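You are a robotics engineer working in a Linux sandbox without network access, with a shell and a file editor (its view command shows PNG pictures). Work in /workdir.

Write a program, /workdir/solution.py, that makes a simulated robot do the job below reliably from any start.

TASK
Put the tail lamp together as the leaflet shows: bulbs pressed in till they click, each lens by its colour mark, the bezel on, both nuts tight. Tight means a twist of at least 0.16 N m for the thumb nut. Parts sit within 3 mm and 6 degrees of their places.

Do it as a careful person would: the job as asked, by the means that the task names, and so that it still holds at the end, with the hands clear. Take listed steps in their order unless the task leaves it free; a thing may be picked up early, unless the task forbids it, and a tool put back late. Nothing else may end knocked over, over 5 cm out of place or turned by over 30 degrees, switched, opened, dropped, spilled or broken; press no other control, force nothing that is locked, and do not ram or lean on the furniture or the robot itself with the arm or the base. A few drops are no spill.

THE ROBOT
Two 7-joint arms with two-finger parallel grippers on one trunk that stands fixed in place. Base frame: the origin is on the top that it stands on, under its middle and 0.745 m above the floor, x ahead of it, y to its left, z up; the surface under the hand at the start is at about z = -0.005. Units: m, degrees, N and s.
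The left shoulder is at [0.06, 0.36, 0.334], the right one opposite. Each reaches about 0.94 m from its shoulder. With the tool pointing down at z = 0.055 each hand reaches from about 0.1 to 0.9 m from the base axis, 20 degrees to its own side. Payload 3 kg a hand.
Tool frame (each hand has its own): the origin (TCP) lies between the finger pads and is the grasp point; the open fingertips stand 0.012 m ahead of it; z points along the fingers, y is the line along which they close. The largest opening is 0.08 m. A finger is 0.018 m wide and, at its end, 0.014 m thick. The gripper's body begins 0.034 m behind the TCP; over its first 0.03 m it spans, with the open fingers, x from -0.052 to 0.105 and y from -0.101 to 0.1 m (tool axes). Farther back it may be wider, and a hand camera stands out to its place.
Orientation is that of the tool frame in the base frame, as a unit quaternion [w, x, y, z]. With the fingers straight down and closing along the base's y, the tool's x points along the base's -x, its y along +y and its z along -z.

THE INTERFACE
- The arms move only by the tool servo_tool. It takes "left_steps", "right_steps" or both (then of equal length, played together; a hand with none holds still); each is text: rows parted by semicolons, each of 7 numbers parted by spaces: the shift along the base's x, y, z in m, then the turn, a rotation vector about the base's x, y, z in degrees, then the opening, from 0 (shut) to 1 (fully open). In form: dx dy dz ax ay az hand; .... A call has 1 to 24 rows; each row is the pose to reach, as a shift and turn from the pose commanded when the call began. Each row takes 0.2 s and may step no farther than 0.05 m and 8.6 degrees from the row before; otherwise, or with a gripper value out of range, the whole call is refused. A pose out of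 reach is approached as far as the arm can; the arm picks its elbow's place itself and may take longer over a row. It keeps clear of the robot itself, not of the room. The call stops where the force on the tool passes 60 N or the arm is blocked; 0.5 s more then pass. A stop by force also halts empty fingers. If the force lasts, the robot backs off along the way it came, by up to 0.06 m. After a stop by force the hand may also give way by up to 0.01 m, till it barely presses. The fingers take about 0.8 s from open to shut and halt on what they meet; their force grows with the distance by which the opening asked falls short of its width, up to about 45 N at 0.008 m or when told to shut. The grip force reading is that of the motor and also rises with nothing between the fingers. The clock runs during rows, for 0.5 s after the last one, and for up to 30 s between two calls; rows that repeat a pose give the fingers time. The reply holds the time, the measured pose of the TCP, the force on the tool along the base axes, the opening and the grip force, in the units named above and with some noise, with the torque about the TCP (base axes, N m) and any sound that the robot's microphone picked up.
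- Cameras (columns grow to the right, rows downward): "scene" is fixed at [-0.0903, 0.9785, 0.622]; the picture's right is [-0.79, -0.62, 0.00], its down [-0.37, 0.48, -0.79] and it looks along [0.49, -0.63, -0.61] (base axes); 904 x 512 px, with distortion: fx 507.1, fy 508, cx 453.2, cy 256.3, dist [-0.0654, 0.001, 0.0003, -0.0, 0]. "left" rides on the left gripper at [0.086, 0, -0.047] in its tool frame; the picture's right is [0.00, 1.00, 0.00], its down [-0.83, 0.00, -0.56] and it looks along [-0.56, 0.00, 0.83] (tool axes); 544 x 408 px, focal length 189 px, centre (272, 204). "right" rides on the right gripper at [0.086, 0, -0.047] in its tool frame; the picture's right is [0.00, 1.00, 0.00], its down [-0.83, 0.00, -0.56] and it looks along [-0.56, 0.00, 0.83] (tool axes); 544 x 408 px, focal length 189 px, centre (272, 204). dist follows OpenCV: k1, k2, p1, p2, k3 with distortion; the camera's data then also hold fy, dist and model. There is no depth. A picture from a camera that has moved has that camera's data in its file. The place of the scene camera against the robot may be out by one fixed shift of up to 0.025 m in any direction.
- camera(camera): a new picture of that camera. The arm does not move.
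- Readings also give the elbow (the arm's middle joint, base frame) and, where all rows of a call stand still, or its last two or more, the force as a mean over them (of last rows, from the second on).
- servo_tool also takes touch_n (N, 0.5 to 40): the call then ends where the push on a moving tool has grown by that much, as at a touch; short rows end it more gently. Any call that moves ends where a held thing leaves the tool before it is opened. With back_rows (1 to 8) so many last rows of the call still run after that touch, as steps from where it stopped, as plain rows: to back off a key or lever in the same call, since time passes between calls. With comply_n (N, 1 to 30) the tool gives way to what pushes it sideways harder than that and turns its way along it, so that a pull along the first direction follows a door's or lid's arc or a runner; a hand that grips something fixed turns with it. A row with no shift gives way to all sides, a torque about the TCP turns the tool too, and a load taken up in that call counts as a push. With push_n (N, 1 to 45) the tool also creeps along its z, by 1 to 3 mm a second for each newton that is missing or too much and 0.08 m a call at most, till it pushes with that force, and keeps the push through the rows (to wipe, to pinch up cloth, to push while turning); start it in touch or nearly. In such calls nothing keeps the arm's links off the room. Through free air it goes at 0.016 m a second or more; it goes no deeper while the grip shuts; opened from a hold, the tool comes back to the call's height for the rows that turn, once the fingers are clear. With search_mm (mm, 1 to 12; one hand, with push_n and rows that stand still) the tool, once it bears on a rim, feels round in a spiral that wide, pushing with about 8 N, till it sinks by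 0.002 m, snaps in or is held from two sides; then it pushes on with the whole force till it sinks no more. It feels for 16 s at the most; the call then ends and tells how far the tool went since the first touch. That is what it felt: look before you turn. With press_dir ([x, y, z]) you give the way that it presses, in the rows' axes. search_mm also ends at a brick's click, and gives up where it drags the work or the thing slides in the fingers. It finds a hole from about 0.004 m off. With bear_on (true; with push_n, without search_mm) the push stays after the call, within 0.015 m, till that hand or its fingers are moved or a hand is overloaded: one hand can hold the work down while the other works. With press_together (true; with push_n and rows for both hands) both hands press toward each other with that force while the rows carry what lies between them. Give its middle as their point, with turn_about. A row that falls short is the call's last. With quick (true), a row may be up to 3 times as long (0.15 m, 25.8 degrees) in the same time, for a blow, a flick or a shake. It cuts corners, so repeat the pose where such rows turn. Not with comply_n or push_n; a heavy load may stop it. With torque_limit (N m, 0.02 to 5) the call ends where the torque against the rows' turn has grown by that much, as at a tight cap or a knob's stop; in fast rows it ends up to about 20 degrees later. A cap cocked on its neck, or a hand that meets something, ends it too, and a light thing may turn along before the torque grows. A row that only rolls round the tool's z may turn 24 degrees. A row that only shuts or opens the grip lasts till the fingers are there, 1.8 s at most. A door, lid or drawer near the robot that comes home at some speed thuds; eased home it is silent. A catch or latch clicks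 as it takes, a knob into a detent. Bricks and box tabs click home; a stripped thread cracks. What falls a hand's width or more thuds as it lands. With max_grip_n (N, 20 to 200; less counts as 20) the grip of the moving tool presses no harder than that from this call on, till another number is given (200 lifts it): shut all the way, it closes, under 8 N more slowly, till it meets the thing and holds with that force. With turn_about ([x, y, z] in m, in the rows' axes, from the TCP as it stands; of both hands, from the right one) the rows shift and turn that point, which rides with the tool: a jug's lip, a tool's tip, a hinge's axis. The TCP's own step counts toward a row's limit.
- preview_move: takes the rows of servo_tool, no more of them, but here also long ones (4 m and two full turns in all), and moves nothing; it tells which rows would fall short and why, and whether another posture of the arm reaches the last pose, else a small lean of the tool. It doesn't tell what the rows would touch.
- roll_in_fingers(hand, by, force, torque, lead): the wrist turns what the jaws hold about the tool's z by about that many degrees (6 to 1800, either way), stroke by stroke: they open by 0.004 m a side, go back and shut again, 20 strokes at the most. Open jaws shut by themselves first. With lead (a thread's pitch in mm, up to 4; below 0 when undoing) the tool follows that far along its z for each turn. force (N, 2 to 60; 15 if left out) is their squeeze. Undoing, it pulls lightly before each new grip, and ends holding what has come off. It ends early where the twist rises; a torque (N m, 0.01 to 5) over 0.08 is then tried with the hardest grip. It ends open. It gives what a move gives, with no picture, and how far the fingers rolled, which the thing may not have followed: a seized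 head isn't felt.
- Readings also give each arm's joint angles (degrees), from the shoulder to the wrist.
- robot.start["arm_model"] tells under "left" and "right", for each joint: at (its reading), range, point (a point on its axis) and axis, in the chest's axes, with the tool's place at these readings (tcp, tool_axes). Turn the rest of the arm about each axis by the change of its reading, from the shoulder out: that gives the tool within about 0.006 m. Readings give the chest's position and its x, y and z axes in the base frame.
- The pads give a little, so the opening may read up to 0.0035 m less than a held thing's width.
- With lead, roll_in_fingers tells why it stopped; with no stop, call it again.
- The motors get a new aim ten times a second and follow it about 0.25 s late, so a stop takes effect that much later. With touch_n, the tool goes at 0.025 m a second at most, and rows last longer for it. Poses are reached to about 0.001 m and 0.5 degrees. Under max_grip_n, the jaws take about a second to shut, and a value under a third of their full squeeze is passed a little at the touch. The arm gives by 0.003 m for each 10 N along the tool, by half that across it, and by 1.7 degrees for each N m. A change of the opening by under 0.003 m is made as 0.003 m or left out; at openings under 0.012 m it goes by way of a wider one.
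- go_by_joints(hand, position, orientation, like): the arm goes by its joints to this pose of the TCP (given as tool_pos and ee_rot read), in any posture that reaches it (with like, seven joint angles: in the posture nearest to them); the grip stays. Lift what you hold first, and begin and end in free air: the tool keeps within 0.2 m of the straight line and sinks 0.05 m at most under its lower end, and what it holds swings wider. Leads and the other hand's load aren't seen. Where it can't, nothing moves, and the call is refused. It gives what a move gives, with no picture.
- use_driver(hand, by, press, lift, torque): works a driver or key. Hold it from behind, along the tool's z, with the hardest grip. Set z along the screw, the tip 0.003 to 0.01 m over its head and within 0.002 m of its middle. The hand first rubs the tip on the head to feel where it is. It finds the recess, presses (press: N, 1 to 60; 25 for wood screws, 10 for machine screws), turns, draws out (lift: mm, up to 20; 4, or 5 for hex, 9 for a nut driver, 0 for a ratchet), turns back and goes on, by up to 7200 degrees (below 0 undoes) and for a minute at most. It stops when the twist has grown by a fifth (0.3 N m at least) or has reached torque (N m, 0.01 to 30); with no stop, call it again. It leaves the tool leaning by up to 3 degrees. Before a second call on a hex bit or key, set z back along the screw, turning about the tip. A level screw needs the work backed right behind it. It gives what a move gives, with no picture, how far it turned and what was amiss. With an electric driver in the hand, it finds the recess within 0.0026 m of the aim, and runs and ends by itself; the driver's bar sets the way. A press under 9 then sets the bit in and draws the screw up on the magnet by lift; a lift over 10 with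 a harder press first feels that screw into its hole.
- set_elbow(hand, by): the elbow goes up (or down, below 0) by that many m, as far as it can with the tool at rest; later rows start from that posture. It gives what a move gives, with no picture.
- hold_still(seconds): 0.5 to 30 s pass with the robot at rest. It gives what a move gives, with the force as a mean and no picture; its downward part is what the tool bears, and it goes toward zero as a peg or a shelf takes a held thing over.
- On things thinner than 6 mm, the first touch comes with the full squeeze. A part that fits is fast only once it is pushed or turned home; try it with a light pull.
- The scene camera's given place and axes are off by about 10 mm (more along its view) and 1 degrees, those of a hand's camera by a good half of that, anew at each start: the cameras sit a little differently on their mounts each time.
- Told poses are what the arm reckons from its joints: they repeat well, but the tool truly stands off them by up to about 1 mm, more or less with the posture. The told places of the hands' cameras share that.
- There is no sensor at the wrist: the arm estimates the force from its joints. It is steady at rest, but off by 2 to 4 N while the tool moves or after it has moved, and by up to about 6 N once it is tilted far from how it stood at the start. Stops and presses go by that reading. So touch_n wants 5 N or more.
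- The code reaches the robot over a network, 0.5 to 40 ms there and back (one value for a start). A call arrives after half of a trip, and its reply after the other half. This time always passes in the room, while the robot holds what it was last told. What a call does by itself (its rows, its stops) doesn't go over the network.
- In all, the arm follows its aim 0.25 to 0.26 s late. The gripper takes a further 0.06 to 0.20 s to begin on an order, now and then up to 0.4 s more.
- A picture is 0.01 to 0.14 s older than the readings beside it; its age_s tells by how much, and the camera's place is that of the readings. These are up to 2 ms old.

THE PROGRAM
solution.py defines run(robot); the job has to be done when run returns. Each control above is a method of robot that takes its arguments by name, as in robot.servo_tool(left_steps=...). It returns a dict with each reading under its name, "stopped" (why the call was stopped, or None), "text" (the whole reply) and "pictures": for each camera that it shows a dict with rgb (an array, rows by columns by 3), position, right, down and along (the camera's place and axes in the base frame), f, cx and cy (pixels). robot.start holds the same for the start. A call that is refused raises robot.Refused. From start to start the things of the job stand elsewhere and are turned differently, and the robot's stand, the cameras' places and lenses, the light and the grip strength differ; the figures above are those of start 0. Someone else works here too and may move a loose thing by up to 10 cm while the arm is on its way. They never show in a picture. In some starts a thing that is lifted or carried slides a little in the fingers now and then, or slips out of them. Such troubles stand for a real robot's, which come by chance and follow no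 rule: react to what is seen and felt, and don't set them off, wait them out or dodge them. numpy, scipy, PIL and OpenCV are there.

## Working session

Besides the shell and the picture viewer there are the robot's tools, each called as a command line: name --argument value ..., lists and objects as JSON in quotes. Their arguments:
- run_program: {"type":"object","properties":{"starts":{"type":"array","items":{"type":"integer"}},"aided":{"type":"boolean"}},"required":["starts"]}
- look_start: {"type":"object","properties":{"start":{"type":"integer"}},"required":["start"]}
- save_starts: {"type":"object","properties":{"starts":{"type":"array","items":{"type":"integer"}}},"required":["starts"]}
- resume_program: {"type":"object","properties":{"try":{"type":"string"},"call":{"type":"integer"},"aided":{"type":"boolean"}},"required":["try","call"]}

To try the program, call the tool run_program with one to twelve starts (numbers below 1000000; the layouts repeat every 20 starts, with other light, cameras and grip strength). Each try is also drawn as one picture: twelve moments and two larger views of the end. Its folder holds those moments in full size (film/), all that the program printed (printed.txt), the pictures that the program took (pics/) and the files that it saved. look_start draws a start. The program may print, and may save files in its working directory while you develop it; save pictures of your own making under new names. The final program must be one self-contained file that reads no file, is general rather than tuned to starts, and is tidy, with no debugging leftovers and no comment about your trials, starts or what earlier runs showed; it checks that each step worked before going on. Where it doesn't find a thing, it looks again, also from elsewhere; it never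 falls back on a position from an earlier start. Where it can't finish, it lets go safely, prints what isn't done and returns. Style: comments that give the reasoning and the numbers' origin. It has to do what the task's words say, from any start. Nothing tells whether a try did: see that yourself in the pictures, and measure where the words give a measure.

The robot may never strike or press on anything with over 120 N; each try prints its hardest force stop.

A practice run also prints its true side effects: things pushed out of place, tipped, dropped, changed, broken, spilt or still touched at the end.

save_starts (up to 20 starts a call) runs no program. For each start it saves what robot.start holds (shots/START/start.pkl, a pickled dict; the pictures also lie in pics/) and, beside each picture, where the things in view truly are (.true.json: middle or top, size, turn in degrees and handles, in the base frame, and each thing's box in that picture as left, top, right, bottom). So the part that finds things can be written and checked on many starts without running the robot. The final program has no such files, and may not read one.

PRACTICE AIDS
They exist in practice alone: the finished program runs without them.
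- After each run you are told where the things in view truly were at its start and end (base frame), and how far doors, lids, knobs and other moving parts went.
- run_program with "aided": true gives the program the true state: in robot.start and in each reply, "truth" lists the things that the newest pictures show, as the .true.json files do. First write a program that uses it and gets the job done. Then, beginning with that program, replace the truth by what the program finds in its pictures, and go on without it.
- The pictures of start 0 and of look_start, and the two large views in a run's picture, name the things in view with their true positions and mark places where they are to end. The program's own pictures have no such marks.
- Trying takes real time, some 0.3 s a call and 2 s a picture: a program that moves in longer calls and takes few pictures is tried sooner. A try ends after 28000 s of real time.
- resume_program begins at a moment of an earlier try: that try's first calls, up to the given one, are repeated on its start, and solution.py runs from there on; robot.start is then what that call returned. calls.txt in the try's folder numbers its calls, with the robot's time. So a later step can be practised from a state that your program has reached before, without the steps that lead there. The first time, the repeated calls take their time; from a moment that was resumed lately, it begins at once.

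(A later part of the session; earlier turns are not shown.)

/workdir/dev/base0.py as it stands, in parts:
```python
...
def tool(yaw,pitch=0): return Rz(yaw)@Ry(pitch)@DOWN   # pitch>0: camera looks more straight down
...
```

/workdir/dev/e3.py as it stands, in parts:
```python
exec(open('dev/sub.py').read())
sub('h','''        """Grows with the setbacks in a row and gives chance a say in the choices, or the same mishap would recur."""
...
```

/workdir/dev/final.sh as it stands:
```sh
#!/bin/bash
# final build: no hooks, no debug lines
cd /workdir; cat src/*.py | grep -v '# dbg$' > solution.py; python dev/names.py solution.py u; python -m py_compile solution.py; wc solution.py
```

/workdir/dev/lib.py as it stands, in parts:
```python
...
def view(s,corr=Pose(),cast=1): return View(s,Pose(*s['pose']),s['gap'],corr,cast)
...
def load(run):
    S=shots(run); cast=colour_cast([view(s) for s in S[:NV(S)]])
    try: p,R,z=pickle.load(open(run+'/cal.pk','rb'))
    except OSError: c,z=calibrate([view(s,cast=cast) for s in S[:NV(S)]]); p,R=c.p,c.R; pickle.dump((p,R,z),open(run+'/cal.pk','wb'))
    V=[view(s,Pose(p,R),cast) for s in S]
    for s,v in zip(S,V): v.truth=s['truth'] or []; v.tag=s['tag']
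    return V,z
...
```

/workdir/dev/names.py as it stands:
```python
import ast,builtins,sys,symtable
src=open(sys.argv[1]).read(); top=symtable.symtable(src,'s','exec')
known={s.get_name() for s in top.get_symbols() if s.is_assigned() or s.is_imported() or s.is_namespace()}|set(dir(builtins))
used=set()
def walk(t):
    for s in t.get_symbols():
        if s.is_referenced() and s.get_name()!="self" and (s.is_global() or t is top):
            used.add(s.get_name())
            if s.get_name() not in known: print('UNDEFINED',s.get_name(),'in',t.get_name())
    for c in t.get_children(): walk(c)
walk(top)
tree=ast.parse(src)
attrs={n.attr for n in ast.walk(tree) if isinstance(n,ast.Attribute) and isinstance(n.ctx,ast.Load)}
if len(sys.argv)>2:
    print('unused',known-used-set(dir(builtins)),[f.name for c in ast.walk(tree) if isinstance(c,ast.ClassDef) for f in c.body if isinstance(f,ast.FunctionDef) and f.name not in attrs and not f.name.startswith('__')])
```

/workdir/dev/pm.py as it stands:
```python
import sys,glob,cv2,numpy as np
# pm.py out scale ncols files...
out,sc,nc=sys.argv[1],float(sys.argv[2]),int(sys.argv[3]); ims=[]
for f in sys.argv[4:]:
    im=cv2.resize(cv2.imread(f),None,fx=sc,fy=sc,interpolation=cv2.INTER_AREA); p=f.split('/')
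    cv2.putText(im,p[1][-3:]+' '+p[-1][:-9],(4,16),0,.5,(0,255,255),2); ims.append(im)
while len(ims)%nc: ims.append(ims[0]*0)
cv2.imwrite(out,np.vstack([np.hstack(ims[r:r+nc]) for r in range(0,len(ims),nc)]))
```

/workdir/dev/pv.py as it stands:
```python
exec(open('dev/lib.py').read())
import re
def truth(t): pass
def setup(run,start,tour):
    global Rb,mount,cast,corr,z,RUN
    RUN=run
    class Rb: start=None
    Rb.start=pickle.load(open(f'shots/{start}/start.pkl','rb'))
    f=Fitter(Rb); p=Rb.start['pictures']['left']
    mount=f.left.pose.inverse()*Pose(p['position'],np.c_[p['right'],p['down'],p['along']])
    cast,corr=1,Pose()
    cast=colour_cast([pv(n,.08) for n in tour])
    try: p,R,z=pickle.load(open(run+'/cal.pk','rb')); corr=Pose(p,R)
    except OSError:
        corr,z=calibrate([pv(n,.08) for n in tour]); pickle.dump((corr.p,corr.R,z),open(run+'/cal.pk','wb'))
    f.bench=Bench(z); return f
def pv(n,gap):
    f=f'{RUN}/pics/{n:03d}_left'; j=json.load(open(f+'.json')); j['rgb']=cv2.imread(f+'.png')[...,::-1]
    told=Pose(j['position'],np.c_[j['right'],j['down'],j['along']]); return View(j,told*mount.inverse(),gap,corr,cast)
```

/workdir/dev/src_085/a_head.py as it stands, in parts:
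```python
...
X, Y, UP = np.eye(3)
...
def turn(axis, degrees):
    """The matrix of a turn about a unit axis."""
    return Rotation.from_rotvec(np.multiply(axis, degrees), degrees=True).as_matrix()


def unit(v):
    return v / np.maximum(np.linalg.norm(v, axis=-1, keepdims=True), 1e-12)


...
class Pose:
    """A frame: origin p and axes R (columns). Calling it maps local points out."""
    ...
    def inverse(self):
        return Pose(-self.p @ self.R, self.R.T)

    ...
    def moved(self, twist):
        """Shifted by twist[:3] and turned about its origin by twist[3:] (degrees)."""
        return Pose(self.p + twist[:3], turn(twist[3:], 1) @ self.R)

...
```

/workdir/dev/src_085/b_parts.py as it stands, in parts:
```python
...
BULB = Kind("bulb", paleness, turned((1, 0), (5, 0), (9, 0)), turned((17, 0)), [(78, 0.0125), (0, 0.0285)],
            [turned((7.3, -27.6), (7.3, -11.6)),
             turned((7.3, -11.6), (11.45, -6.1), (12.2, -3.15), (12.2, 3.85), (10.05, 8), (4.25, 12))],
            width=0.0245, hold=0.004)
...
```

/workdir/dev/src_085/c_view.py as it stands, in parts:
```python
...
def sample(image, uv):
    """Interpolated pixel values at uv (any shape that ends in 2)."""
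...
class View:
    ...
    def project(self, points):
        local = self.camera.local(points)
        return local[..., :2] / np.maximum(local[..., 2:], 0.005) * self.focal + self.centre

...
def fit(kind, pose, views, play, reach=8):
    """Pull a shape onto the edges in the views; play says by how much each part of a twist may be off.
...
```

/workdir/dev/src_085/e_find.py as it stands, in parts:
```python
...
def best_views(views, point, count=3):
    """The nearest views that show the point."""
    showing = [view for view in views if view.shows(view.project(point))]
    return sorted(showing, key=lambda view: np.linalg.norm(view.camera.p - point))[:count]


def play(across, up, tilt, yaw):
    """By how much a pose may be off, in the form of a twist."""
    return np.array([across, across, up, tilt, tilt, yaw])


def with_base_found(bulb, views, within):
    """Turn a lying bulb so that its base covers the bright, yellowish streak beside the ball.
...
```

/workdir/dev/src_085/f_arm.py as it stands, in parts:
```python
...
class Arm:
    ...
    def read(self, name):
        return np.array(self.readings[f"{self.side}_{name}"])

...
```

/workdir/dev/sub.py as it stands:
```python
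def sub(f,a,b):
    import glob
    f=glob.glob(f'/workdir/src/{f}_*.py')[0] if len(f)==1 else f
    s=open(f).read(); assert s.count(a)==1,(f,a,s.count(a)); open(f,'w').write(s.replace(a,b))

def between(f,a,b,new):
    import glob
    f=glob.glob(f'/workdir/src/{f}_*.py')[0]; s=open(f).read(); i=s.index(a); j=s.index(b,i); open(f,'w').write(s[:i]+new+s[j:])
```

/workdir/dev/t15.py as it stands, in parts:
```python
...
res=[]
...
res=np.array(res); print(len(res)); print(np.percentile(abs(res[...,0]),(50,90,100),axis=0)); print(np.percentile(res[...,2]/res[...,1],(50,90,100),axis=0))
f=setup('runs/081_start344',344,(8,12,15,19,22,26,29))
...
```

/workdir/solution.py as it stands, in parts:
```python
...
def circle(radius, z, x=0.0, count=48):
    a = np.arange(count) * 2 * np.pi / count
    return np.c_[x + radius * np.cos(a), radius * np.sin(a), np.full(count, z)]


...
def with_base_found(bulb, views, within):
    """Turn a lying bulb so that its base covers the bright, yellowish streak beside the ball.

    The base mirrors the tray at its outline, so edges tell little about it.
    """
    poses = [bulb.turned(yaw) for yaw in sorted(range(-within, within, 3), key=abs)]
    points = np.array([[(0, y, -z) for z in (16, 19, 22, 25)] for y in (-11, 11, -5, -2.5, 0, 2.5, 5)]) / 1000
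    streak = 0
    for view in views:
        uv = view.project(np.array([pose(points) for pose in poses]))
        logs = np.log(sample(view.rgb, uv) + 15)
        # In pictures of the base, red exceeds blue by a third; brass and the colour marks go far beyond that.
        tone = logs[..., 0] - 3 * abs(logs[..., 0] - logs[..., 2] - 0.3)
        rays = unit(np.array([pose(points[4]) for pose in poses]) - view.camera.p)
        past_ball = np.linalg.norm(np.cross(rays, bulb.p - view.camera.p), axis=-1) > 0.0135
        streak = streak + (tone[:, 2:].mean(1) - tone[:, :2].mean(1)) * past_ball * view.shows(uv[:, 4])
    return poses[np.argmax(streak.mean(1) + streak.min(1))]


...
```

```bash
cd /workdir && cat > dev/t13.py <<'EOF'
exec(open('dev/pv.py').read())
D=pickle.load(open('dev/heldbulbs.pk','rb')); slack=play(.001,.002,6,1); res=[]
for run,k,vals,s,p,R,cast in D:
    if abs(vals[4])<35: continue
    v=view(dict(s,rgb=cv2.imdecode(s['rgb'],1)),Pose(p,R),cast)
    a=np.radians(vals[4:6]); a=np.r_[a,-np.sqrt(max(1-a@a,0))]; y=unit(Y-a*a[1]); h=Pose(np.array(vals[1:4])/1e3,np.c_[np.cross(y,a),y,a])
    pose,support=v.tool*h,vals[0]
    if support>=.8: continue
    for way in np.diag(play(.003,.003,4,4))[[2,3]*2]:
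        if support<.8: pose,support=max((fit(BULB,v.tool*(v.tool.inverse()*pose).moved(st*way),[v],slack) for st in range(-3,4)),key=lambda f:f[1])
    g=v.tool.inverse()*pose; res.append((vals[0],support,*(g.p-h.p)*1e3,*g.p*1e3))
print(len(res)); print(np.percentile(res,(0,5,50,95,100),axis=0).round(2))
L=pickle.load(open('dev/lying.pk','rb')); r=[]
for run,S,p,R,z,cast in L:
    V=[view(dict(s,rgb=cv2.imdecode(s['rgb'],1)),Pose(p,R),cast) for s in S[:7]]
    for c in {tuple(t['centre']) for s in S[:7] for t in s['truth'] or [] if 'bulb' in t['name'] and t['tilt']>60}:
        c=np.array(c); near=best_views(V,c)
        pose=max([fit(BULB.outline,Pose(np.r_[(c+turn(UP,a)@X*.008)[:2],z+.0165],turn(UP,a)@turn(Y,78)),near,play(.002,.0001,.1,1)) for a in range(0,360,60)],key=lambda f:f[1])[0]
        pose=with_base_found(pose,near,180); l=sample(near[0].rgb,near[0].project(pose(np.array([[0,0,-.022]]))))[0]+15; r.append(l[0]/l[2])
print(np.percentile(r,(5,50,95)))
EOF
python dev/t13.py
```

```text
71
[[ 0.56  0.63 -1.38 -0.86 -1.36 -4.44 -1.72  2.38]
 [ 0.62  0.66 -0.82 -0.56 -0.81 -3.3  -0.93  2.67]
 [ 0.73  0.8   0.16  0.   -0.11  0.12 -0.03  3.69]
 [ 0.79  0.87  1.23  0.18  0.74  1.88  0.77  5.34]
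 [ 0.79  0.94  1.71  0.42  3.69  2.91  1.72  6.89]]
[1.009 1.057 1.184]
```

```bash
cd /workdir && python - <<'EOF'
exec(open('dev/sub.py').read())
sub('e',"# In pictures of the base, red exceeds blue by a third; brass and the colour marks go far beyond that.","# The base's red exceeds its blue by under a third; brass and the colour marks go far beyond that.")
EOF
bash dev/final.sh; cp solution.py dev/final_085.py; rm -rf dev/src_085; cp -r src dev/src_085
```

```text
unused {'line_edge', 'run', 'outline'} []
 1658 10823 85658 solution.py
```

run_program --starts '[355,356,357,358,359,360,361,362,363,364,365,366]'

```text
start 355: the program ran to its end; ended at 1404 s after 922 calls; force stops 0; side effects: none; picture: runs/085_start355/film.png
truly, at the start (base frame, m): lamp body middle [0.308, 0.305, 0.012], turned 118.0 degrees; orange lens middle [0.304, 0.556, 0.021], turned -81.0 degrees; red lens middle [0.277, 0.724, 0.021], turned -81.0 degrees; white lens middle [0.3, 0.641, 0.021], turned -81.0 degrees; chrome bezel middle [0.35, 0.014, 0.008], turned 17.0 degrees; pearl bulb middle [0.13, 0.688, 0.008], turned -136.0 degrees; pearl bulb middle [0.224, 0.666, 0.008], turned -150.0 degrees; pearl bulb middle [0.173, 0.63, 0.008], turned -152.0 degrees; thumb nut middle [0.17, 0.503, 0.006], turned 59.0 degrees; thumb nut middle [0.353, -0.064, 0.006], turned -73.0 degrees; black parts tray middle [0.359, -0.015, 0.0], turned -73.0 degrees; tail lamp leaflet middle [0.574, 0.344, 0.126], turned -81.0 degrees; black parts tray middle [0.251, 0.634, 0.0], turned -81.0 degrees; red t-shirt middle [0.394, -0.266, 0.022], its own corners (two of the hem, then the upper outer ends) [[0.418, -0.272, -0.001], [0.387, -0.263, 0.05], [0.295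, -0.282, -0.002], [0.488, -0.245, -0.002]], the middle of its top edge [0.289, -0.197, 0.001], 23% lying open; shallow basket middle [0.393, -0.252, 0.018], turned 10.0 degrees
truly, at the end (base frame, m): lamp body middle [0.325, 0.307, 0.012], turned 96.0 degrees; orange lens middle [0.331, 0.252, 0.033], turned -137.0 degrees; red lens middle [0.325, 0.307, 0.033], turned -45.0 degrees; white lens middle [0.32, 0.363, 0.033], turned 13.0 degrees; chrome bezel middle [0.325, 0.307, 0.016], turned -84.0 degrees; thumb nut middle [0.314, 0.415, 0.029], turned -67.0 degrees; thumb nut middle [0.336, 0.2, 0.029], turned -69.0 degrees; black parts tray middle [0.251, 0.634, 0.0], turned -81.0 degrees; tail lamp leaflet middle [0.574, 0.344, 0.126], turned -81.0 degrees
Setback: the bulb had to be moved into the open.
The tail lamp is assembled.

start 356: the program ran to its end; ended at 1306 s after 835 calls; force stops 0; side effects: none; picture: runs/085_start356/film.png
truly, at the start (base frame, m): lamp body middle [0.405, 0.245, 0.014], turned 109.0 degrees; orange lens middle [0.436, 0.466, 0.023], turned -93.0 degrees; red lens middle [0.445, 0.636, 0.023], turned -93.0 degrees; white lens middle [0.451, 0.551, 0.023], turned -93.0 degrees; chrome bezel middle [0.35, -0.097, 0.01], turned -3.0 degrees; pearl bulb middle [0.286, 0.61, 0.01], turned 123.0 degrees; pearl bulb middle [0.294, 0.544, 0.01], turned -152.0 degrees; pearl bulb middle [0.281, 0.503, 0.01], turned 106.0 degrees; thumb nut middle [0.34, 0.459, 0.008], turned -93.0 degrees; thumb nut middle [0.326, -0.171, 0.008], turned -93.0 degrees; tail lamp leaflet middle [0.632, 0.177, 0.128], turned -94.0 degrees; black parts tray middle [0.401, 0.553, 0.002], turned -93.0 degrees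; black parts tray middle [0.348, -0.127, 0.002], turned -93.0 degrees
truly, at the end (base frame, m): lamp body middle [0.405, 0.245, 0.014], turned 109.0 degrees; orange lens middle [0.423, 0.193, 0.035], turned -105.0 degrees; red lens middle [0.404, 0.245, 0.035], turned -124.0 degrees; white lens middle [0.386, 0.298, 0.035], turned -146.0 degrees; chrome bezel middle [0.405, 0.245, 0.018], turned 109.0 degrees; thumb nut middle [0.369, 0.347, 0.031], turned -114.0 degrees; thumb nut middle [0.44, 0.143, 0.031], turned -75.0 degrees; black parts tray middle [0.401, 0.553, 0.002], turned -93.0 degrees; red t-shirt middle [0.32, -0.357, 0.024], its own corners (two of the hem, then the upper outer ends) [[0.341, -0.369, 0.001], [0.313, -0.353, 0.052], [0.22, -0.35, 0.0], [0.416, -0.359, 0.0]], the middle of its top edge [0.233, -0.266, 0.003], 23% lying open; shallow basket middle [0.322, -0.344, 0.02], turned -3.0 degrees
Setback: the bulb had to be moved into the open.
Setback: the bulb had to be moved into the open.
The tail lamp is assembled.

start 357: the program ran to its end; ended at 1380 s after 890 calls; force stops 0; side effects: none; picture: runs/085_start357/film.png
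truly, at the start (base frame, m): lamp body middle [0.295, 0.29, 0.014], turned 155.0 degrees; orange lens middle [0.323, 0.559, 0.023], turned -80.0 degrees; red lens middle [0.292, 0.726, 0.023], turned -80.0 degrees; white lens middle [0.317, 0.644, 0.023], turned -80.0 degrees; chrome bezel middle [0.408, -0.004, 0.01], turned 5.0 degrees; pearl bulb middle [0.159, 0.731, 0.01], turned 23.0 degrees; pearl bulb middle [0.236, 0.642, 0.01], turned 176.0 degrees; pearl bulb middle [0.191, 0.555, 0.01], turned -64.0 degrees; thumb nut middle [0.195, 0.505, 0.008], turned 55.0 degrees; tail lamp leaflet middle [0.577, 0.306, 0.128], turned -83.0 degrees; black parts tray middle [0.411, -0.034, 0.002], turned -85.0 degrees; black parts tray middle [0.268, 0.635, 0.002], turned -80.0 degrees
truly, at the end (base frame, m): lamp body middle [0.342, 0.3, 0.014], turned 120.0 degrees; orange lens middle [0.371, 0.252, 0.035], turned -102.0 degrees; red lens middle [0.342, 0.3, 0.035], turned -10.0 degrees; white lens middle [0.314, 0.349, 0.035], turned 40.0 degrees; chrome bezel middle [0.342, 0.301, 0.018], turned 120.0 degrees; thumb nut middle [0.288, 0.394, 0.031], turned -126.0 degrees; black parts tray middle [0.268, 0.635, 0.002], turned -80.0 degrees; red t-shirt middle [0.367, -0.287, 0.024], its own corners (two of the hem, then the upper outer ends) [[0.39, -0.295, 0.0], [0.36, -0.285, 0.052], [0.268, -0.299, 0.0], [0.462, -0.272, 0.0]], the middle of its top edge [0.266, -0.213, 0.002], 23% lying open; tail lamp leaflet middle [0.577, 0.306, 0.128], turned -83.0 degrees
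Setback: the lamp body is not where it was.
Setback: the bulb had to be moved into the open.
The tail lamp is assembled.

start 358: the program ran to its end; ended at 1447 s after 921 calls; force stops 0; side effects: none; picture: runs/085_start358/film.png
truly, at the start (base frame, m): lamp body middle [0.312, 0.223, 0.011], turned 112.0 degrees; orange lens middle [0.405, 0.474, 0.019], turned -92.0 degrees; red lens middle [0.411, 0.644, 0.019], turned -92.0 degrees; white lens middle [0.418, 0.559, 0.019], turned -92.0 degrees; chrome bezel middle [0.38, -0.081, 0.007], turned -3.0 degrees; pearl bulb middle [0.281, 0.647, 0.007], turned -160.0 degrees; pearl bulb middle [0.365, 0.55, 0.007], turned -55.0 degrees; pearl bulb middle [0.339, 0.5, 0.007], turned -25.0 degrees; thumb nut middle [0.31, 0.464, 0.005], turned -92.0 degrees; thumb nut middle [0.356, -0.154, 0.005], turned -93.0 degrees; black parts tray middle [0.368, 0.561, -0.001], turned -92.0 degrees; tail lamp leaflet middle [0.606, 0.203, 0.124], turned -92.0 degrees
truly, at the end (base frame, m): lamp body middle [0.322, 0.223, 0.011], turned 108.0 degrees; orange lens middle [0.339, 0.17, 0.031], turned -137.0 degrees; red lens middle [0.322, 0.223, 0.031], turned 64.0 degrees; white lens middle [0.306, 0.276, 0.031], turned 34.0 degrees; chrome bezel middle [0.323, 0.223, 0.015], turned 108.0 degrees; thumb nut middle [0.29, 0.326, 0.028], turned -137.0 degrees; thumb nut middle [0.355, 0.12, 0.028], turned -77.0 degrees; black parts tray middle [0.368, 0.561, -0.001], turned -92.0 degrees; red t-shirt middle [0.307, -0.351, 0.021], its own corners (two of the hem, then the upper outer ends) [[0.329, -0.363, -0.003], [0.3, -0.347, 0.048], [0.207, -0.347, -0.003], [0.403, -0.351, -0.003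]], the middle of its top edge [0.219, -0.262, -0.001], 23% lying open; shallow basket middle [0.309, -0.338, 0.017], turned -2.0 degrees
Setback: the bulb had to be moved into the open.
Setback: the orange lens is not where it was.
Setback: the orange lens has slipped out of the fingers.
The tail lamp is assembled.

start 359: the program ran to its end; ended at 1164 s after 746 calls; force stops 0; side effects: none; picture: runs/085_start359/film.png
truly, at the start (base frame, m): lamp body middle [0.324, 0.169, 0.011], turned -129.0 degrees; orange lens middle [0.449, 0.381, 0.02], turned -94.0 degrees; red lens middle [0.461, 0.551, 0.02], turned -94.0 degrees; white lens middle [0.465, 0.466, 0.02], turned -94.0 degrees; pearl bulb middle [0.314, 0.581, 0.007], turned -74.0 degrees; pearl bulb middle [0.3, 0.467, 0.007], turned 161.0 degrees; pearl bulb middle [0.358, 0.438, 0.017], turned -94.0 degrees; thumb nut middle [0.353, 0.375, 0.005], turned -94.0 degrees; black parts tray middle [0.415, 0.469, -0.001], turned -94.0 degrees; black parts tray middle [0.357, -0.211, -0.001], turned -100.0 degrees
truly, at the end (base frame, m): lamp body middle [0.323, 0.169, 0.011], turned -129.0 degrees; orange lens middle [0.358, 0.213, 0.032], turned 175.0 degrees; red lens middle [0.323, 0.169, 0.032], turned -174.0 degrees; white lens middle [0.288, 0.126, 0.032], turned 166.0 degrees; chrome bezel middle [0.323, 0.169, 0.015], turned -129.0 degrees; thumb nut middle [0.255, 0.085, 0.028], turned -180.0 degrees; thumb nut middle [0.391, 0.253, 0.028], turned -136.0 degrees; red t-shirt middle [0.297, -0.44, 0.021], its own corners (two of the hem, then the upper outer ends) [[0.317, -0.453, -0.002], [0.29, -0.435, 0.049], [0.197, -0.427, -0.003], [0.393, -0.447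, -0.003]], the middle of its top edge [0.215, -0.344, 0.0], 23% lying open; black parts tray middle [0.415, 0.469, -0.001], turned -94.0 degrees; shallow basket middle [0.3, -0.427, 0.017], turned -6.0 degrees
Setback: the bulb had to be moved into the open.
The tail lamp is assembled.

start 360: the program ran to its end; ended at 1540 s after 1022 calls; force stops 0; side effects: none; picture: runs/085_start360/film.png
truly, at the start (base frame, m): lamp body middle [0.313, 0.262, 0.014], turned -58.0 degrees; orange lens middle [0.332, 0.55, 0.023], turned -86.0 degrees; red lens middle [0.32, 0.72, 0.023], turned -86.0 degrees; white lens middle [0.336, 0.635, 0.023], turned -86.0 degrees; chrome bezel middle [0.392, -0.019, 0.01], turned 3.0 degrees; pearl bulb middle [0.2, 0.724, 0.01], turned -59.0 degrees; pearl bulb middle [0.281, 0.657, 0.01], turned -15.0 degrees; pearl bulb middle [0.173, 0.62, 0.01], turned 32.0 degrees; thumb nut middle [0.238, 0.53, 0.008], turned -86.0 degrees; thumb nut middle [0.377, -0.095, 0.008], turned -87.0 degrees; tail lamp leaflet middle [0.557, 0.289, 0.128], turned -89.0 degrees; black parts tray middle [0.394, -0.049, 0.002], turned -87.0 degrees; black parts tray middle [0.286, 0.632, 0.002], turned -86.0 degrees
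truly, at the end (base frame, m): lamp body middle [0.332, 0.262, 0.014], turned -68.0 degrees; orange lens middle [0.311, 0.314, 0.035], turned 65.0 degrees; red lens middle [0.332, 0.262, 0.035], turned -24.0 degrees; white lens middle [0.353, 0.21, 0.035], turned -155.0 degrees; chrome bezel middle [0.332, 0.262, 0.018], turned 112.0 degrees; thumb nut middle [0.372, 0.162, 0.031], turned 69.0 degrees; thumb nut middle [0.291, 0.362, 0.031], turned 108.0 degrees; black parts tray middle [0.286, 0.632, 0.002], turned -86.0 degrees; tail lamp leaflet middle [0.557, 0.289, 0.128], turned -89.0 degrees; red t-shirt middle [0.32, -0.281, 0.024], its own corners (two of the hem, then the upper outer ends) [[0.343, -0.29, 0.001], [0.313, -0.278, 0.052], [0.22, -0.287, 0.0], [0.416, -0.271, 0.0]], the middle of its top edge [0.223, -0.202, 0.003], 23% lying open
Setback: the bulb is not where it was.
Setback: the bulb had to be moved into the open.
Setback: something is in the way to the bezel.
The tail lamp is assembled.

start 361: the program ran to its end; ended at 1393 s after 883 calls; force stops 0; side effects: none; picture: runs/085_start361/film.png
truly, at the start (base frame, m): lamp body middle [0.275, 0.348, 0.01], turned 146.0 degrees; orange lens middle [0.341, 0.556, 0.019], turned -83.0 degrees; red lens middle [0.322, 0.725, 0.019], turned -83.0 degrees; white lens middle [0.341, 0.642, 0.019], turned -83.0 degrees; chrome bezel middle [0.375, -0.016, 0.006], turned 8.0 degrees; pearl bulb middle [0.251, 0.719, 0.007], turned -129.0 degrees; pearl bulb middle [0.199, 0.668, 0.007], turned 43.0 degrees; pearl bulb middle [0.181, 0.606, 0.007], turned 54.0 degrees; thumb nut middle [0.248, 0.532, 0.004], turned -83.0 degrees; thumb nut middle [0.365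, -0.093, 0.004], turned -82.0 degrees; tail lamp leaflet middle [0.576, 0.305, 0.124], turned -81.0 degrees; black parts tray middle [0.379, -0.046, -0.002], turned -82.0 degrees; black parts tray middle [0.292, 0.636, -0.002], turned -83.0 degrees; shallow basket middle [0.364, -0.262, 0.016], turned 7.0 degrees; red t-shirt middle [0.364, -0.275, 0.02], its own corners (two of the hem, then the upper outer ends) [[0.387, -0.283, -0.003], [0.356, -0.272, 0.048], [0.264, -0.285, -0.004], [0.459, -0.261, -0.004]], the middle of its top edge [0.263, -0.2, -0.001], 23% lying open
truly, at the end (base frame, m): lamp body middle [0.314, 0.349, 0.01], turned 113.0 degrees; orange lens middle [0.336, 0.298, 0.031], turned 77.0 degrees; red lens middle [0.313, 0.35, 0.031], turned -12.0 degrees; white lens middle [0.291, 0.401, 0.031], turned 28.0 degrees; chrome bezel middle [0.314, 0.35, 0.014], turned -67.0 degrees; thumb nut middle [0.271, 0.449, 0.027], turned -111.0 degrees; thumb nut middle [0.356, 0.25, 0.027], turned -62.0 degrees; black parts tray middle [0.292, 0.636, -0.002], turned -83.0 degrees; tail lamp leaflet middle [0.576, 0.305, 0.124], turned -81.0 degrees
Setback: the bulb had to be moved into the open.
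The tail lamp is assembled.

start 362: the program ran to its end; ended at 1374 s after 917 calls; force stops 0; side effects: none; picture: runs/085_start362/film.png
truly, at the start (base frame, m): lamp body middle [0.316, 0.247, 0.015], turned 159.0 degrees; orange lens middle [0.334, 0.466, 0.023], turned -84.0 degrees; red lens middle [0.315, 0.635, 0.023], turned -84.0 degrees; white lens middle [0.334, 0.552, 0.023], turned -84.0 degrees; chrome bezel middle [0.329, -0.051, 0.011], turned 4.0 degrees; pearl bulb middle [0.246, 0.651, 0.011], turned -70.0 degrees; pearl bulb middle [0.286, 0.55, 0.011], turned 4.0 degrees; pearl bulb middle [0.212, 0.519, 0.011], turned 179.0 degrees; thumb nut middle [0.241, 0.443, 0.009], turned -84.0 degrees; thumb nut middle [0.315, -0.127, 0.009], turned -86.0 degrees; tail lamp leaflet middle [0.571, 0.201, 0.128], turned -84.0 degrees; black parts tray middle [0.332, -0.081, 0.003], turned -86.0 degrees; black parts tray middle [0.285, 0.546, 0.003], turned -84.0 degrees
truly, at the end (base frame, m): lamp body middle [0.335, 0.247, 0.015], turned 115.0 degrees; orange lens middle [0.358, 0.196, 0.035], turned 68.0 degrees; red lens middle [0.335, 0.247, 0.035], turned 69.0 degrees; white lens middle [0.312, 0.298, 0.035], turned -160.0 degrees; chrome bezel middle [0.335, 0.247, 0.019], turned -65.0 degrees; thumb nut middle [0.29, 0.345, 0.032], turned 142.0 degrees; black parts tray middle [0.284, 0.546, 0.003], turned -84.0 degrees; red t-shirt middle [0.369, -0.33, 0.024], its own corners (two of the hem, then the upper outer ends) [[0.392, -0.338, 0.001], [0.361, -0.327, 0.052], [0.269, -0.34, 0.001], [0.464, -0.316, 0.001]], the middle of its top edge [0.268, -0.255, 0.003], 23% lying open; shallow basket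 middle [0.369, -0.317, 0.021], turned 7.0 degrees
Setback: the bulb had to be moved into the open.
Setback: the bulb had to be moved into the open.
The tail lamp is assembled.

start 363: the program ran to its end; ended at 1265 s after 816 calls; force stops 0; side effects: none; picture: runs/085_start363/film.png
truly, at the start (base frame, m): lamp body middle [0.35, 0.276, 0.017], turned -81.0 degrees; orange lens middle [0.341, 0.477, 0.026], turned -83.0 degrees; red lens middle [0.319, 0.645, 0.026], turned -83.0 degrees; white lens middle [0.34, 0.562, 0.026], turned -83.0 degrees; chrome bezel middle [0.437, -0.078, 0.013], turned 4.0 degrees; pearl bulb middle [0.168, 0.634, 0.014], turned -37.0 degrees; pearl bulb middle [0.177, 0.571, 0.014], turned -118.0 degrees; pearl bulb middle [0.215, 0.495, 0.014], turned 132.0 degrees; thumb nut middle [0.267, 0.452, 0.011], turned -163.0 degrees; tail lamp leaflet middle [0.582, 0.24, 0.131], turned -83.0 degrees; black parts tray middle [0.439, -0.108, 0.005], turned -86.0 degrees
truly, at the end (base frame, m): lamp body middle [0.35, 0.276, 0.017], turned -82.0 degrees; orange lens middle [0.341, 0.332, 0.038], turned -124.0 degrees; red lens middle [0.35, 0.277, 0.038], turned 45.0 degrees; white lens middle [0.358, 0.221, 0.038], turned -156.0 degrees; chrome bezel middle [0.35, 0.277, 0.021], turned 99.0 degrees; thumb nut middle [0.365, 0.169, 0.034], turned -22.0 degrees; thumb nut middle [0.334, 0.383, 0.034], turned 91.0 degrees; black parts tray middle [0.29, 0.556, 0.005], turned -83.0 degrees; red t-shirt middle [0.373, -0.354, 0.027], its own corners (two of the hem, then the upper outer ends) [[0.396, -0.362, 0.004], [0.366, -0.351, 0.055], [0.274, -0.365, 0.003], [0.468, -0.339, 0.003]], the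 middle of its top edge [0.272, -0.28, 0.006], 23% lying open; shallow basket middle [0.373, -0.341, 0.023], turned 7.0 degrees
Setback: the bulb had to be moved into the open.
The tail lamp is assembled.

start 364: the program ran to its end; ended at 1222 s after 776 calls; force stops 0; side effects: none; picture: runs/085_start364/film.png
truly, at the start (base frame, m): lamp body middle [0.323, 0.175, 0.012], turned 51.0 degrees; orange lens middle [0.385, 0.409, 0.02], turned -88.0 degrees; red lens middle [0.38, 0.579, 0.02], turned -88.0 degrees; white lens middle [0.392, 0.494, 0.02], turned -88.0 degrees; chrome bezel middle [0.336, -0.155, 0.008], turned 1.0 degrees; pearl bulb middle [0.264, 0.57, 0.008], turned 87.0 degrees; pearl bulb middle [0.3, 0.54, 0.008], turned 146.0 degrees; pearl bulb middle [0.231, 0.51, 0.008], turned 134.0 degrees; thumb nut middle [0.245, 0.389, 0.006], turned 25.0 degrees; tail lamp leaflet middle [0.603, 0.068, 0.125], turned -90.0 degrees; black parts tray middle [0.342, 0.493, 0.0], turned -88.0 degrees; black parts tray middle [0.336, -0.185, 0.0], turned -89.0 degrees
truly, at the end (base frame, m): lamp body middle [0.322, 0.175, 0.012], turned 51.0 degrees; orange lens middle [0.288, 0.131, 0.032], turned -173.0 degrees; red lens middle [0.323, 0.175, 0.032], turned -177.0 degrees; white lens middle [0.358, 0.218, 0.032], turned 161.0 degrees; chrome bezel middle [0.323, 0.174, 0.016], turned 51.0 degrees; thumb nut middle [0.39, 0.259, 0.029], turned 10.0 degrees; thumb nut middle [0.255, 0.09, 0.029], turned -131.0 degrees; black parts tray middle [0.342, 0.493, 0.0], turned -88.0 degrees; red t-shirt middle [0.338, -0.421, 0.022], its own corners (two of the hem, then the upper outer ends) [[0.36, -0.431,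 -0.002], [0.331, -0.418, 0.049], [0.238, -0.423, -0.002], [0.434, -0.415, -0.002]], the middle of its top edge [0.244, -0.338, 0.0], 23% lying open; shallow basket middle [0.339, -0.408, 0.018], turned 2.0 degrees
Setback: the bulb had to be moved into the open.
Setback: the orange lens has slipped out of the fingers.
The tail lamp is assembled.

start 365: the program ran to its end; ended at 1134 s after 695 calls; force stops 0; side effects: none; picture: runs/085_start365/film.png
truly, at the start (base frame, m): lamp body middle [0.328, 0.159, 0.014], turned -135.0 degrees; orange lens middle [0.461, 0.455, 0.023], turned -96.0 degrees; red lens middle [0.477, 0.624, 0.023], turned -96.0 degrees; white lens middle [0.479, 0.538, 0.023], turned -96.0 degrees; chrome bezel middle [0.343, -0.086, 0.01], turned -2.0 degrees; pearl bulb middle [0.399, 0.661, 0.01], turned 160.0 degrees; pearl bulb middle [0.366, 0.555, 0.01], turned -10.0 degrees; pearl bulb middle [0.371, 0.514, 0.02], turned -96.0 degrees; thumb nut middle [0.365, 0.451, 0.008], turned -96.0 degrees; thumb nut middle [0.321, -0.16, 0.008], turned -92.0 degrees; black parts tray middle [0.429, 0.543, 0.002], turned -96.0 degrees; tail lamp leaflet middle [0.637, 0.154, 0.128], turned -94.0 degrees; black parts tray middle [0.342, -0.116, 0.002], turned -92.0 degrees
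truly, at the end (base frame, m): lamp body middle [0.327, 0.159, 0.014], turned -134.0 degrees; orange lens middle [0.366, 0.199, 0.035], turned 169.0 degrees; red lens middle [0.328, 0.158, 0.035], turned -170.0 degrees; white lens middle [0.288, 0.119, 0.035], turned 150.0 degrees; chrome bezel middle [0.328, 0.159, 0.018], turned 46.0 degrees; thumb nut middle [0.252, 0.082, 0.031], turned 166.0 degrees; thumb nut middle [0.403, 0.236, 0.031], turned -142.0 degrees; black parts tray middle [0.429, 0.543, 0.002], turned -96.0 degrees; red t-shirt middle [0.31, -0.363, 0.024], its own corners (two of the hem, then the upper outer ends) [[0.331, -0.376, 0.001], [0.303, -0.359, 0.052], [0.211, -0.352, 0.0], [0.406, -0.369, 0.0]], the middle of its top edge [0.227, -0.268, 0.003], 23% lying open; shallow basket middle [0.313, -0.35, 0.02], turned -6.0 degrees
Setback: the bulb had to be moved into the open.
Setback: the bulb had to be moved into the open.
The tail lamp is assembled.

start 366: the program ran to its end; ended at 1256 s after 799 calls; force stops 0; side effects: none; picture: runs/085_start366/film.png
truly, at the start (base frame, m): lamp body middle [0.304, 0.14, 0.014], turned 46.0 degrees; orange lens middle [0.363, 0.35, 0.022], turned -94.0 degrees; red lens middle [0.376, 0.52, 0.022], turned -94.0 degrees; white lens middle [0.38, 0.434, 0.022], turned -94.0 degrees; chrome bezel middle [0.334, -0.17, 0.01], turned -18.0 degrees; pearl bulb middle [0.222, 0.514, 0.01], turned -132.0 degrees; pearl bulb middle [0.302, 0.487, 0.01], turned 114.0 degrees; pearl bulb middle [0.233, 0.456, 0.01], turned 52.0 degrees; thumb nut middle [0.268, 0.344, 0.008], turned -94.0 degrees; thumb nut middle [0.292, -0.235, 0.008], turned -108.0 degrees; tail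 lamp leaflet middle [0.61, 0.1, 0.127], turned -88.0 degrees; black parts tray middle [0.33, 0.438, 0.002], turned -94.0 degrees; black parts tray middle [0.325, -0.199, 0.002], turned -108.0 degrees
truly, at the end (base frame, m): lamp body middle [0.304, 0.14, 0.014], turned 46.0 degrees; orange lens middle [0.265, 0.101, 0.034], turned -160.0 degrees; red lens middle [0.304, 0.141, 0.034], turned 171.0 degrees; white lens middle [0.343, 0.18, 0.034], turned 160.0 degrees; chrome bezel middle [0.304, 0.14, 0.018], turned -134.0 degrees; thumb nut middle [0.228, 0.063, 0.031], turned -1.0 degrees; thumb nut middle [0.379, 0.218, 0.031], turned -148.0 degrees; red t-shirt middle [0.34, -0.469, 0.023], its own corners (two of the hem, then the upper outer ends) [[0.362, -0.479, 0.0], [0.333, -0.466, 0.051], [0.24, -0.47, 0.0], [0.436, -0.463, 0.0]], the middle of its top edge [0.246, -0.385, 0.002], 23% lying open; shallow basket middle [0.341, -0.456, 0.02], turned 2.0 degrees; black parts tray middle [0.33, 0.438, 0.002], turned -94.0 degrees
Setback: the bulb is not where it was.
Setback: the bulb had to be moved into the open.
The tail lamp is assembled.
```

```bash
cd /workdir && cmp solution.py dev/final_085.py && echo same; ls runs/085_start357/film | tail -4; python dev/pm.py dev/m.png 0.7 4 $(for s in 355 356 357 358 359 360 361 362 363 364 365 366; do ls -v runs/085_start$s/pics/*_left.png | tail -1; done)
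```

```text
same
08_847s.png
09_992s.png
10_1221s.png
11_1380s.png
```

View /workdir/dev/m.png

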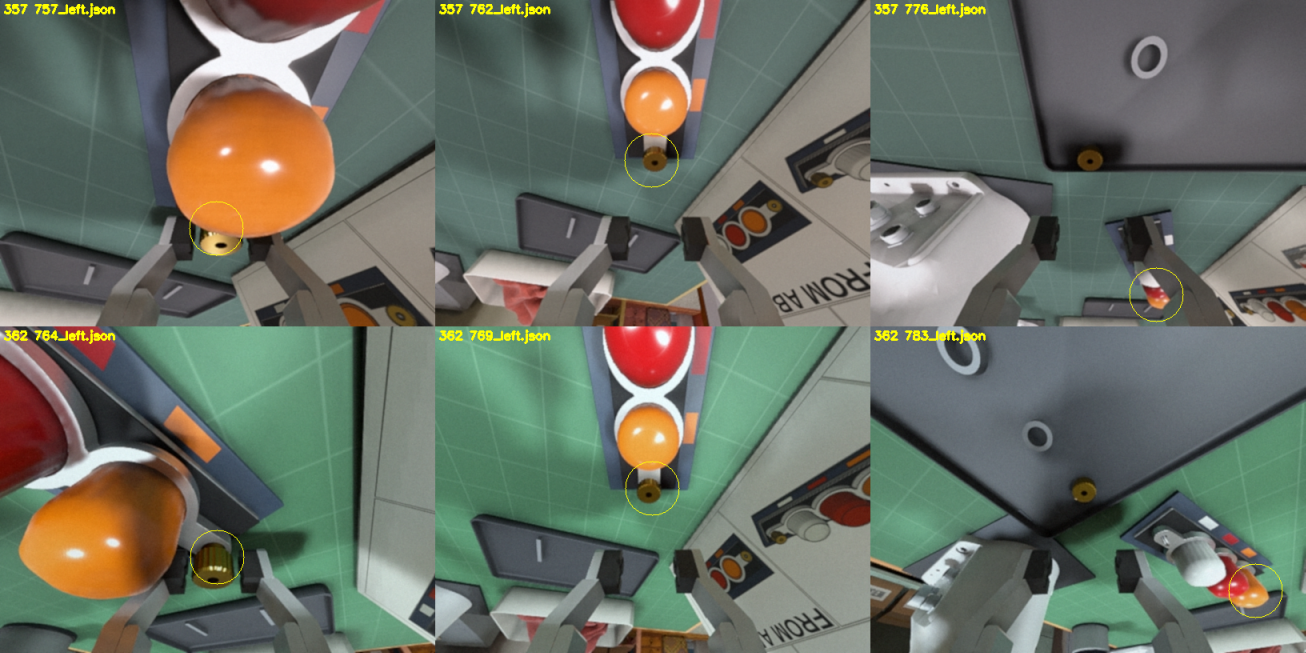

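```bash
cd /workdir && cat > dev/t16.py <<'EOF'
import glob,json,re,cv2,numpy as np
ims=[]
for s,b,yaw,z in ((357,(.342,.3),120,.031),(362,(.335,.247),115,.032)):
    p=np.r_[np.array(b)-.108*np.array([np.cos(np.radians(yaw)),np.sin(np.radians(yaw))]),z]; seen=[]
    for f in sorted(glob.glob(f'runs/085_start{s}/pics/*_left.json'),key=lambda f:int(re.findall(r'(\d+)_left',f)[0])):
        j=json.load(open(f)); l=(p-j['position'])@np.c_[j['right'],j['down'],j['along']]
        u=l[:2]/max(l[2],1e-3)*j['f']+[272,204]
        if l[2]>0 and 8<u[0]<536 and 8<u[1]<370: seen.append((f,u))
    for f,u in seen[-3:]:
        im=cv2.imread(f[:-4]+'png'); cv2.circle(im,np.int32(u),34,(0,255,255),1); cv2.putText(im,f'{s} '+f.split('/')[-1],(4,16),0,.5,(0,255,255),2); ims.append(im)
cv2.imwrite('dev/m.png',cv2.resize(np.vstack([np.hstack(ims[:3]),np.hstack(ims[3:])]),None,fx=.8,fy=.8,interpolation=cv2.INTER_AREA))
EOF
python dev/t16.py; cmp solution.py dev/final_085.py && echo same
```

```text
same
```

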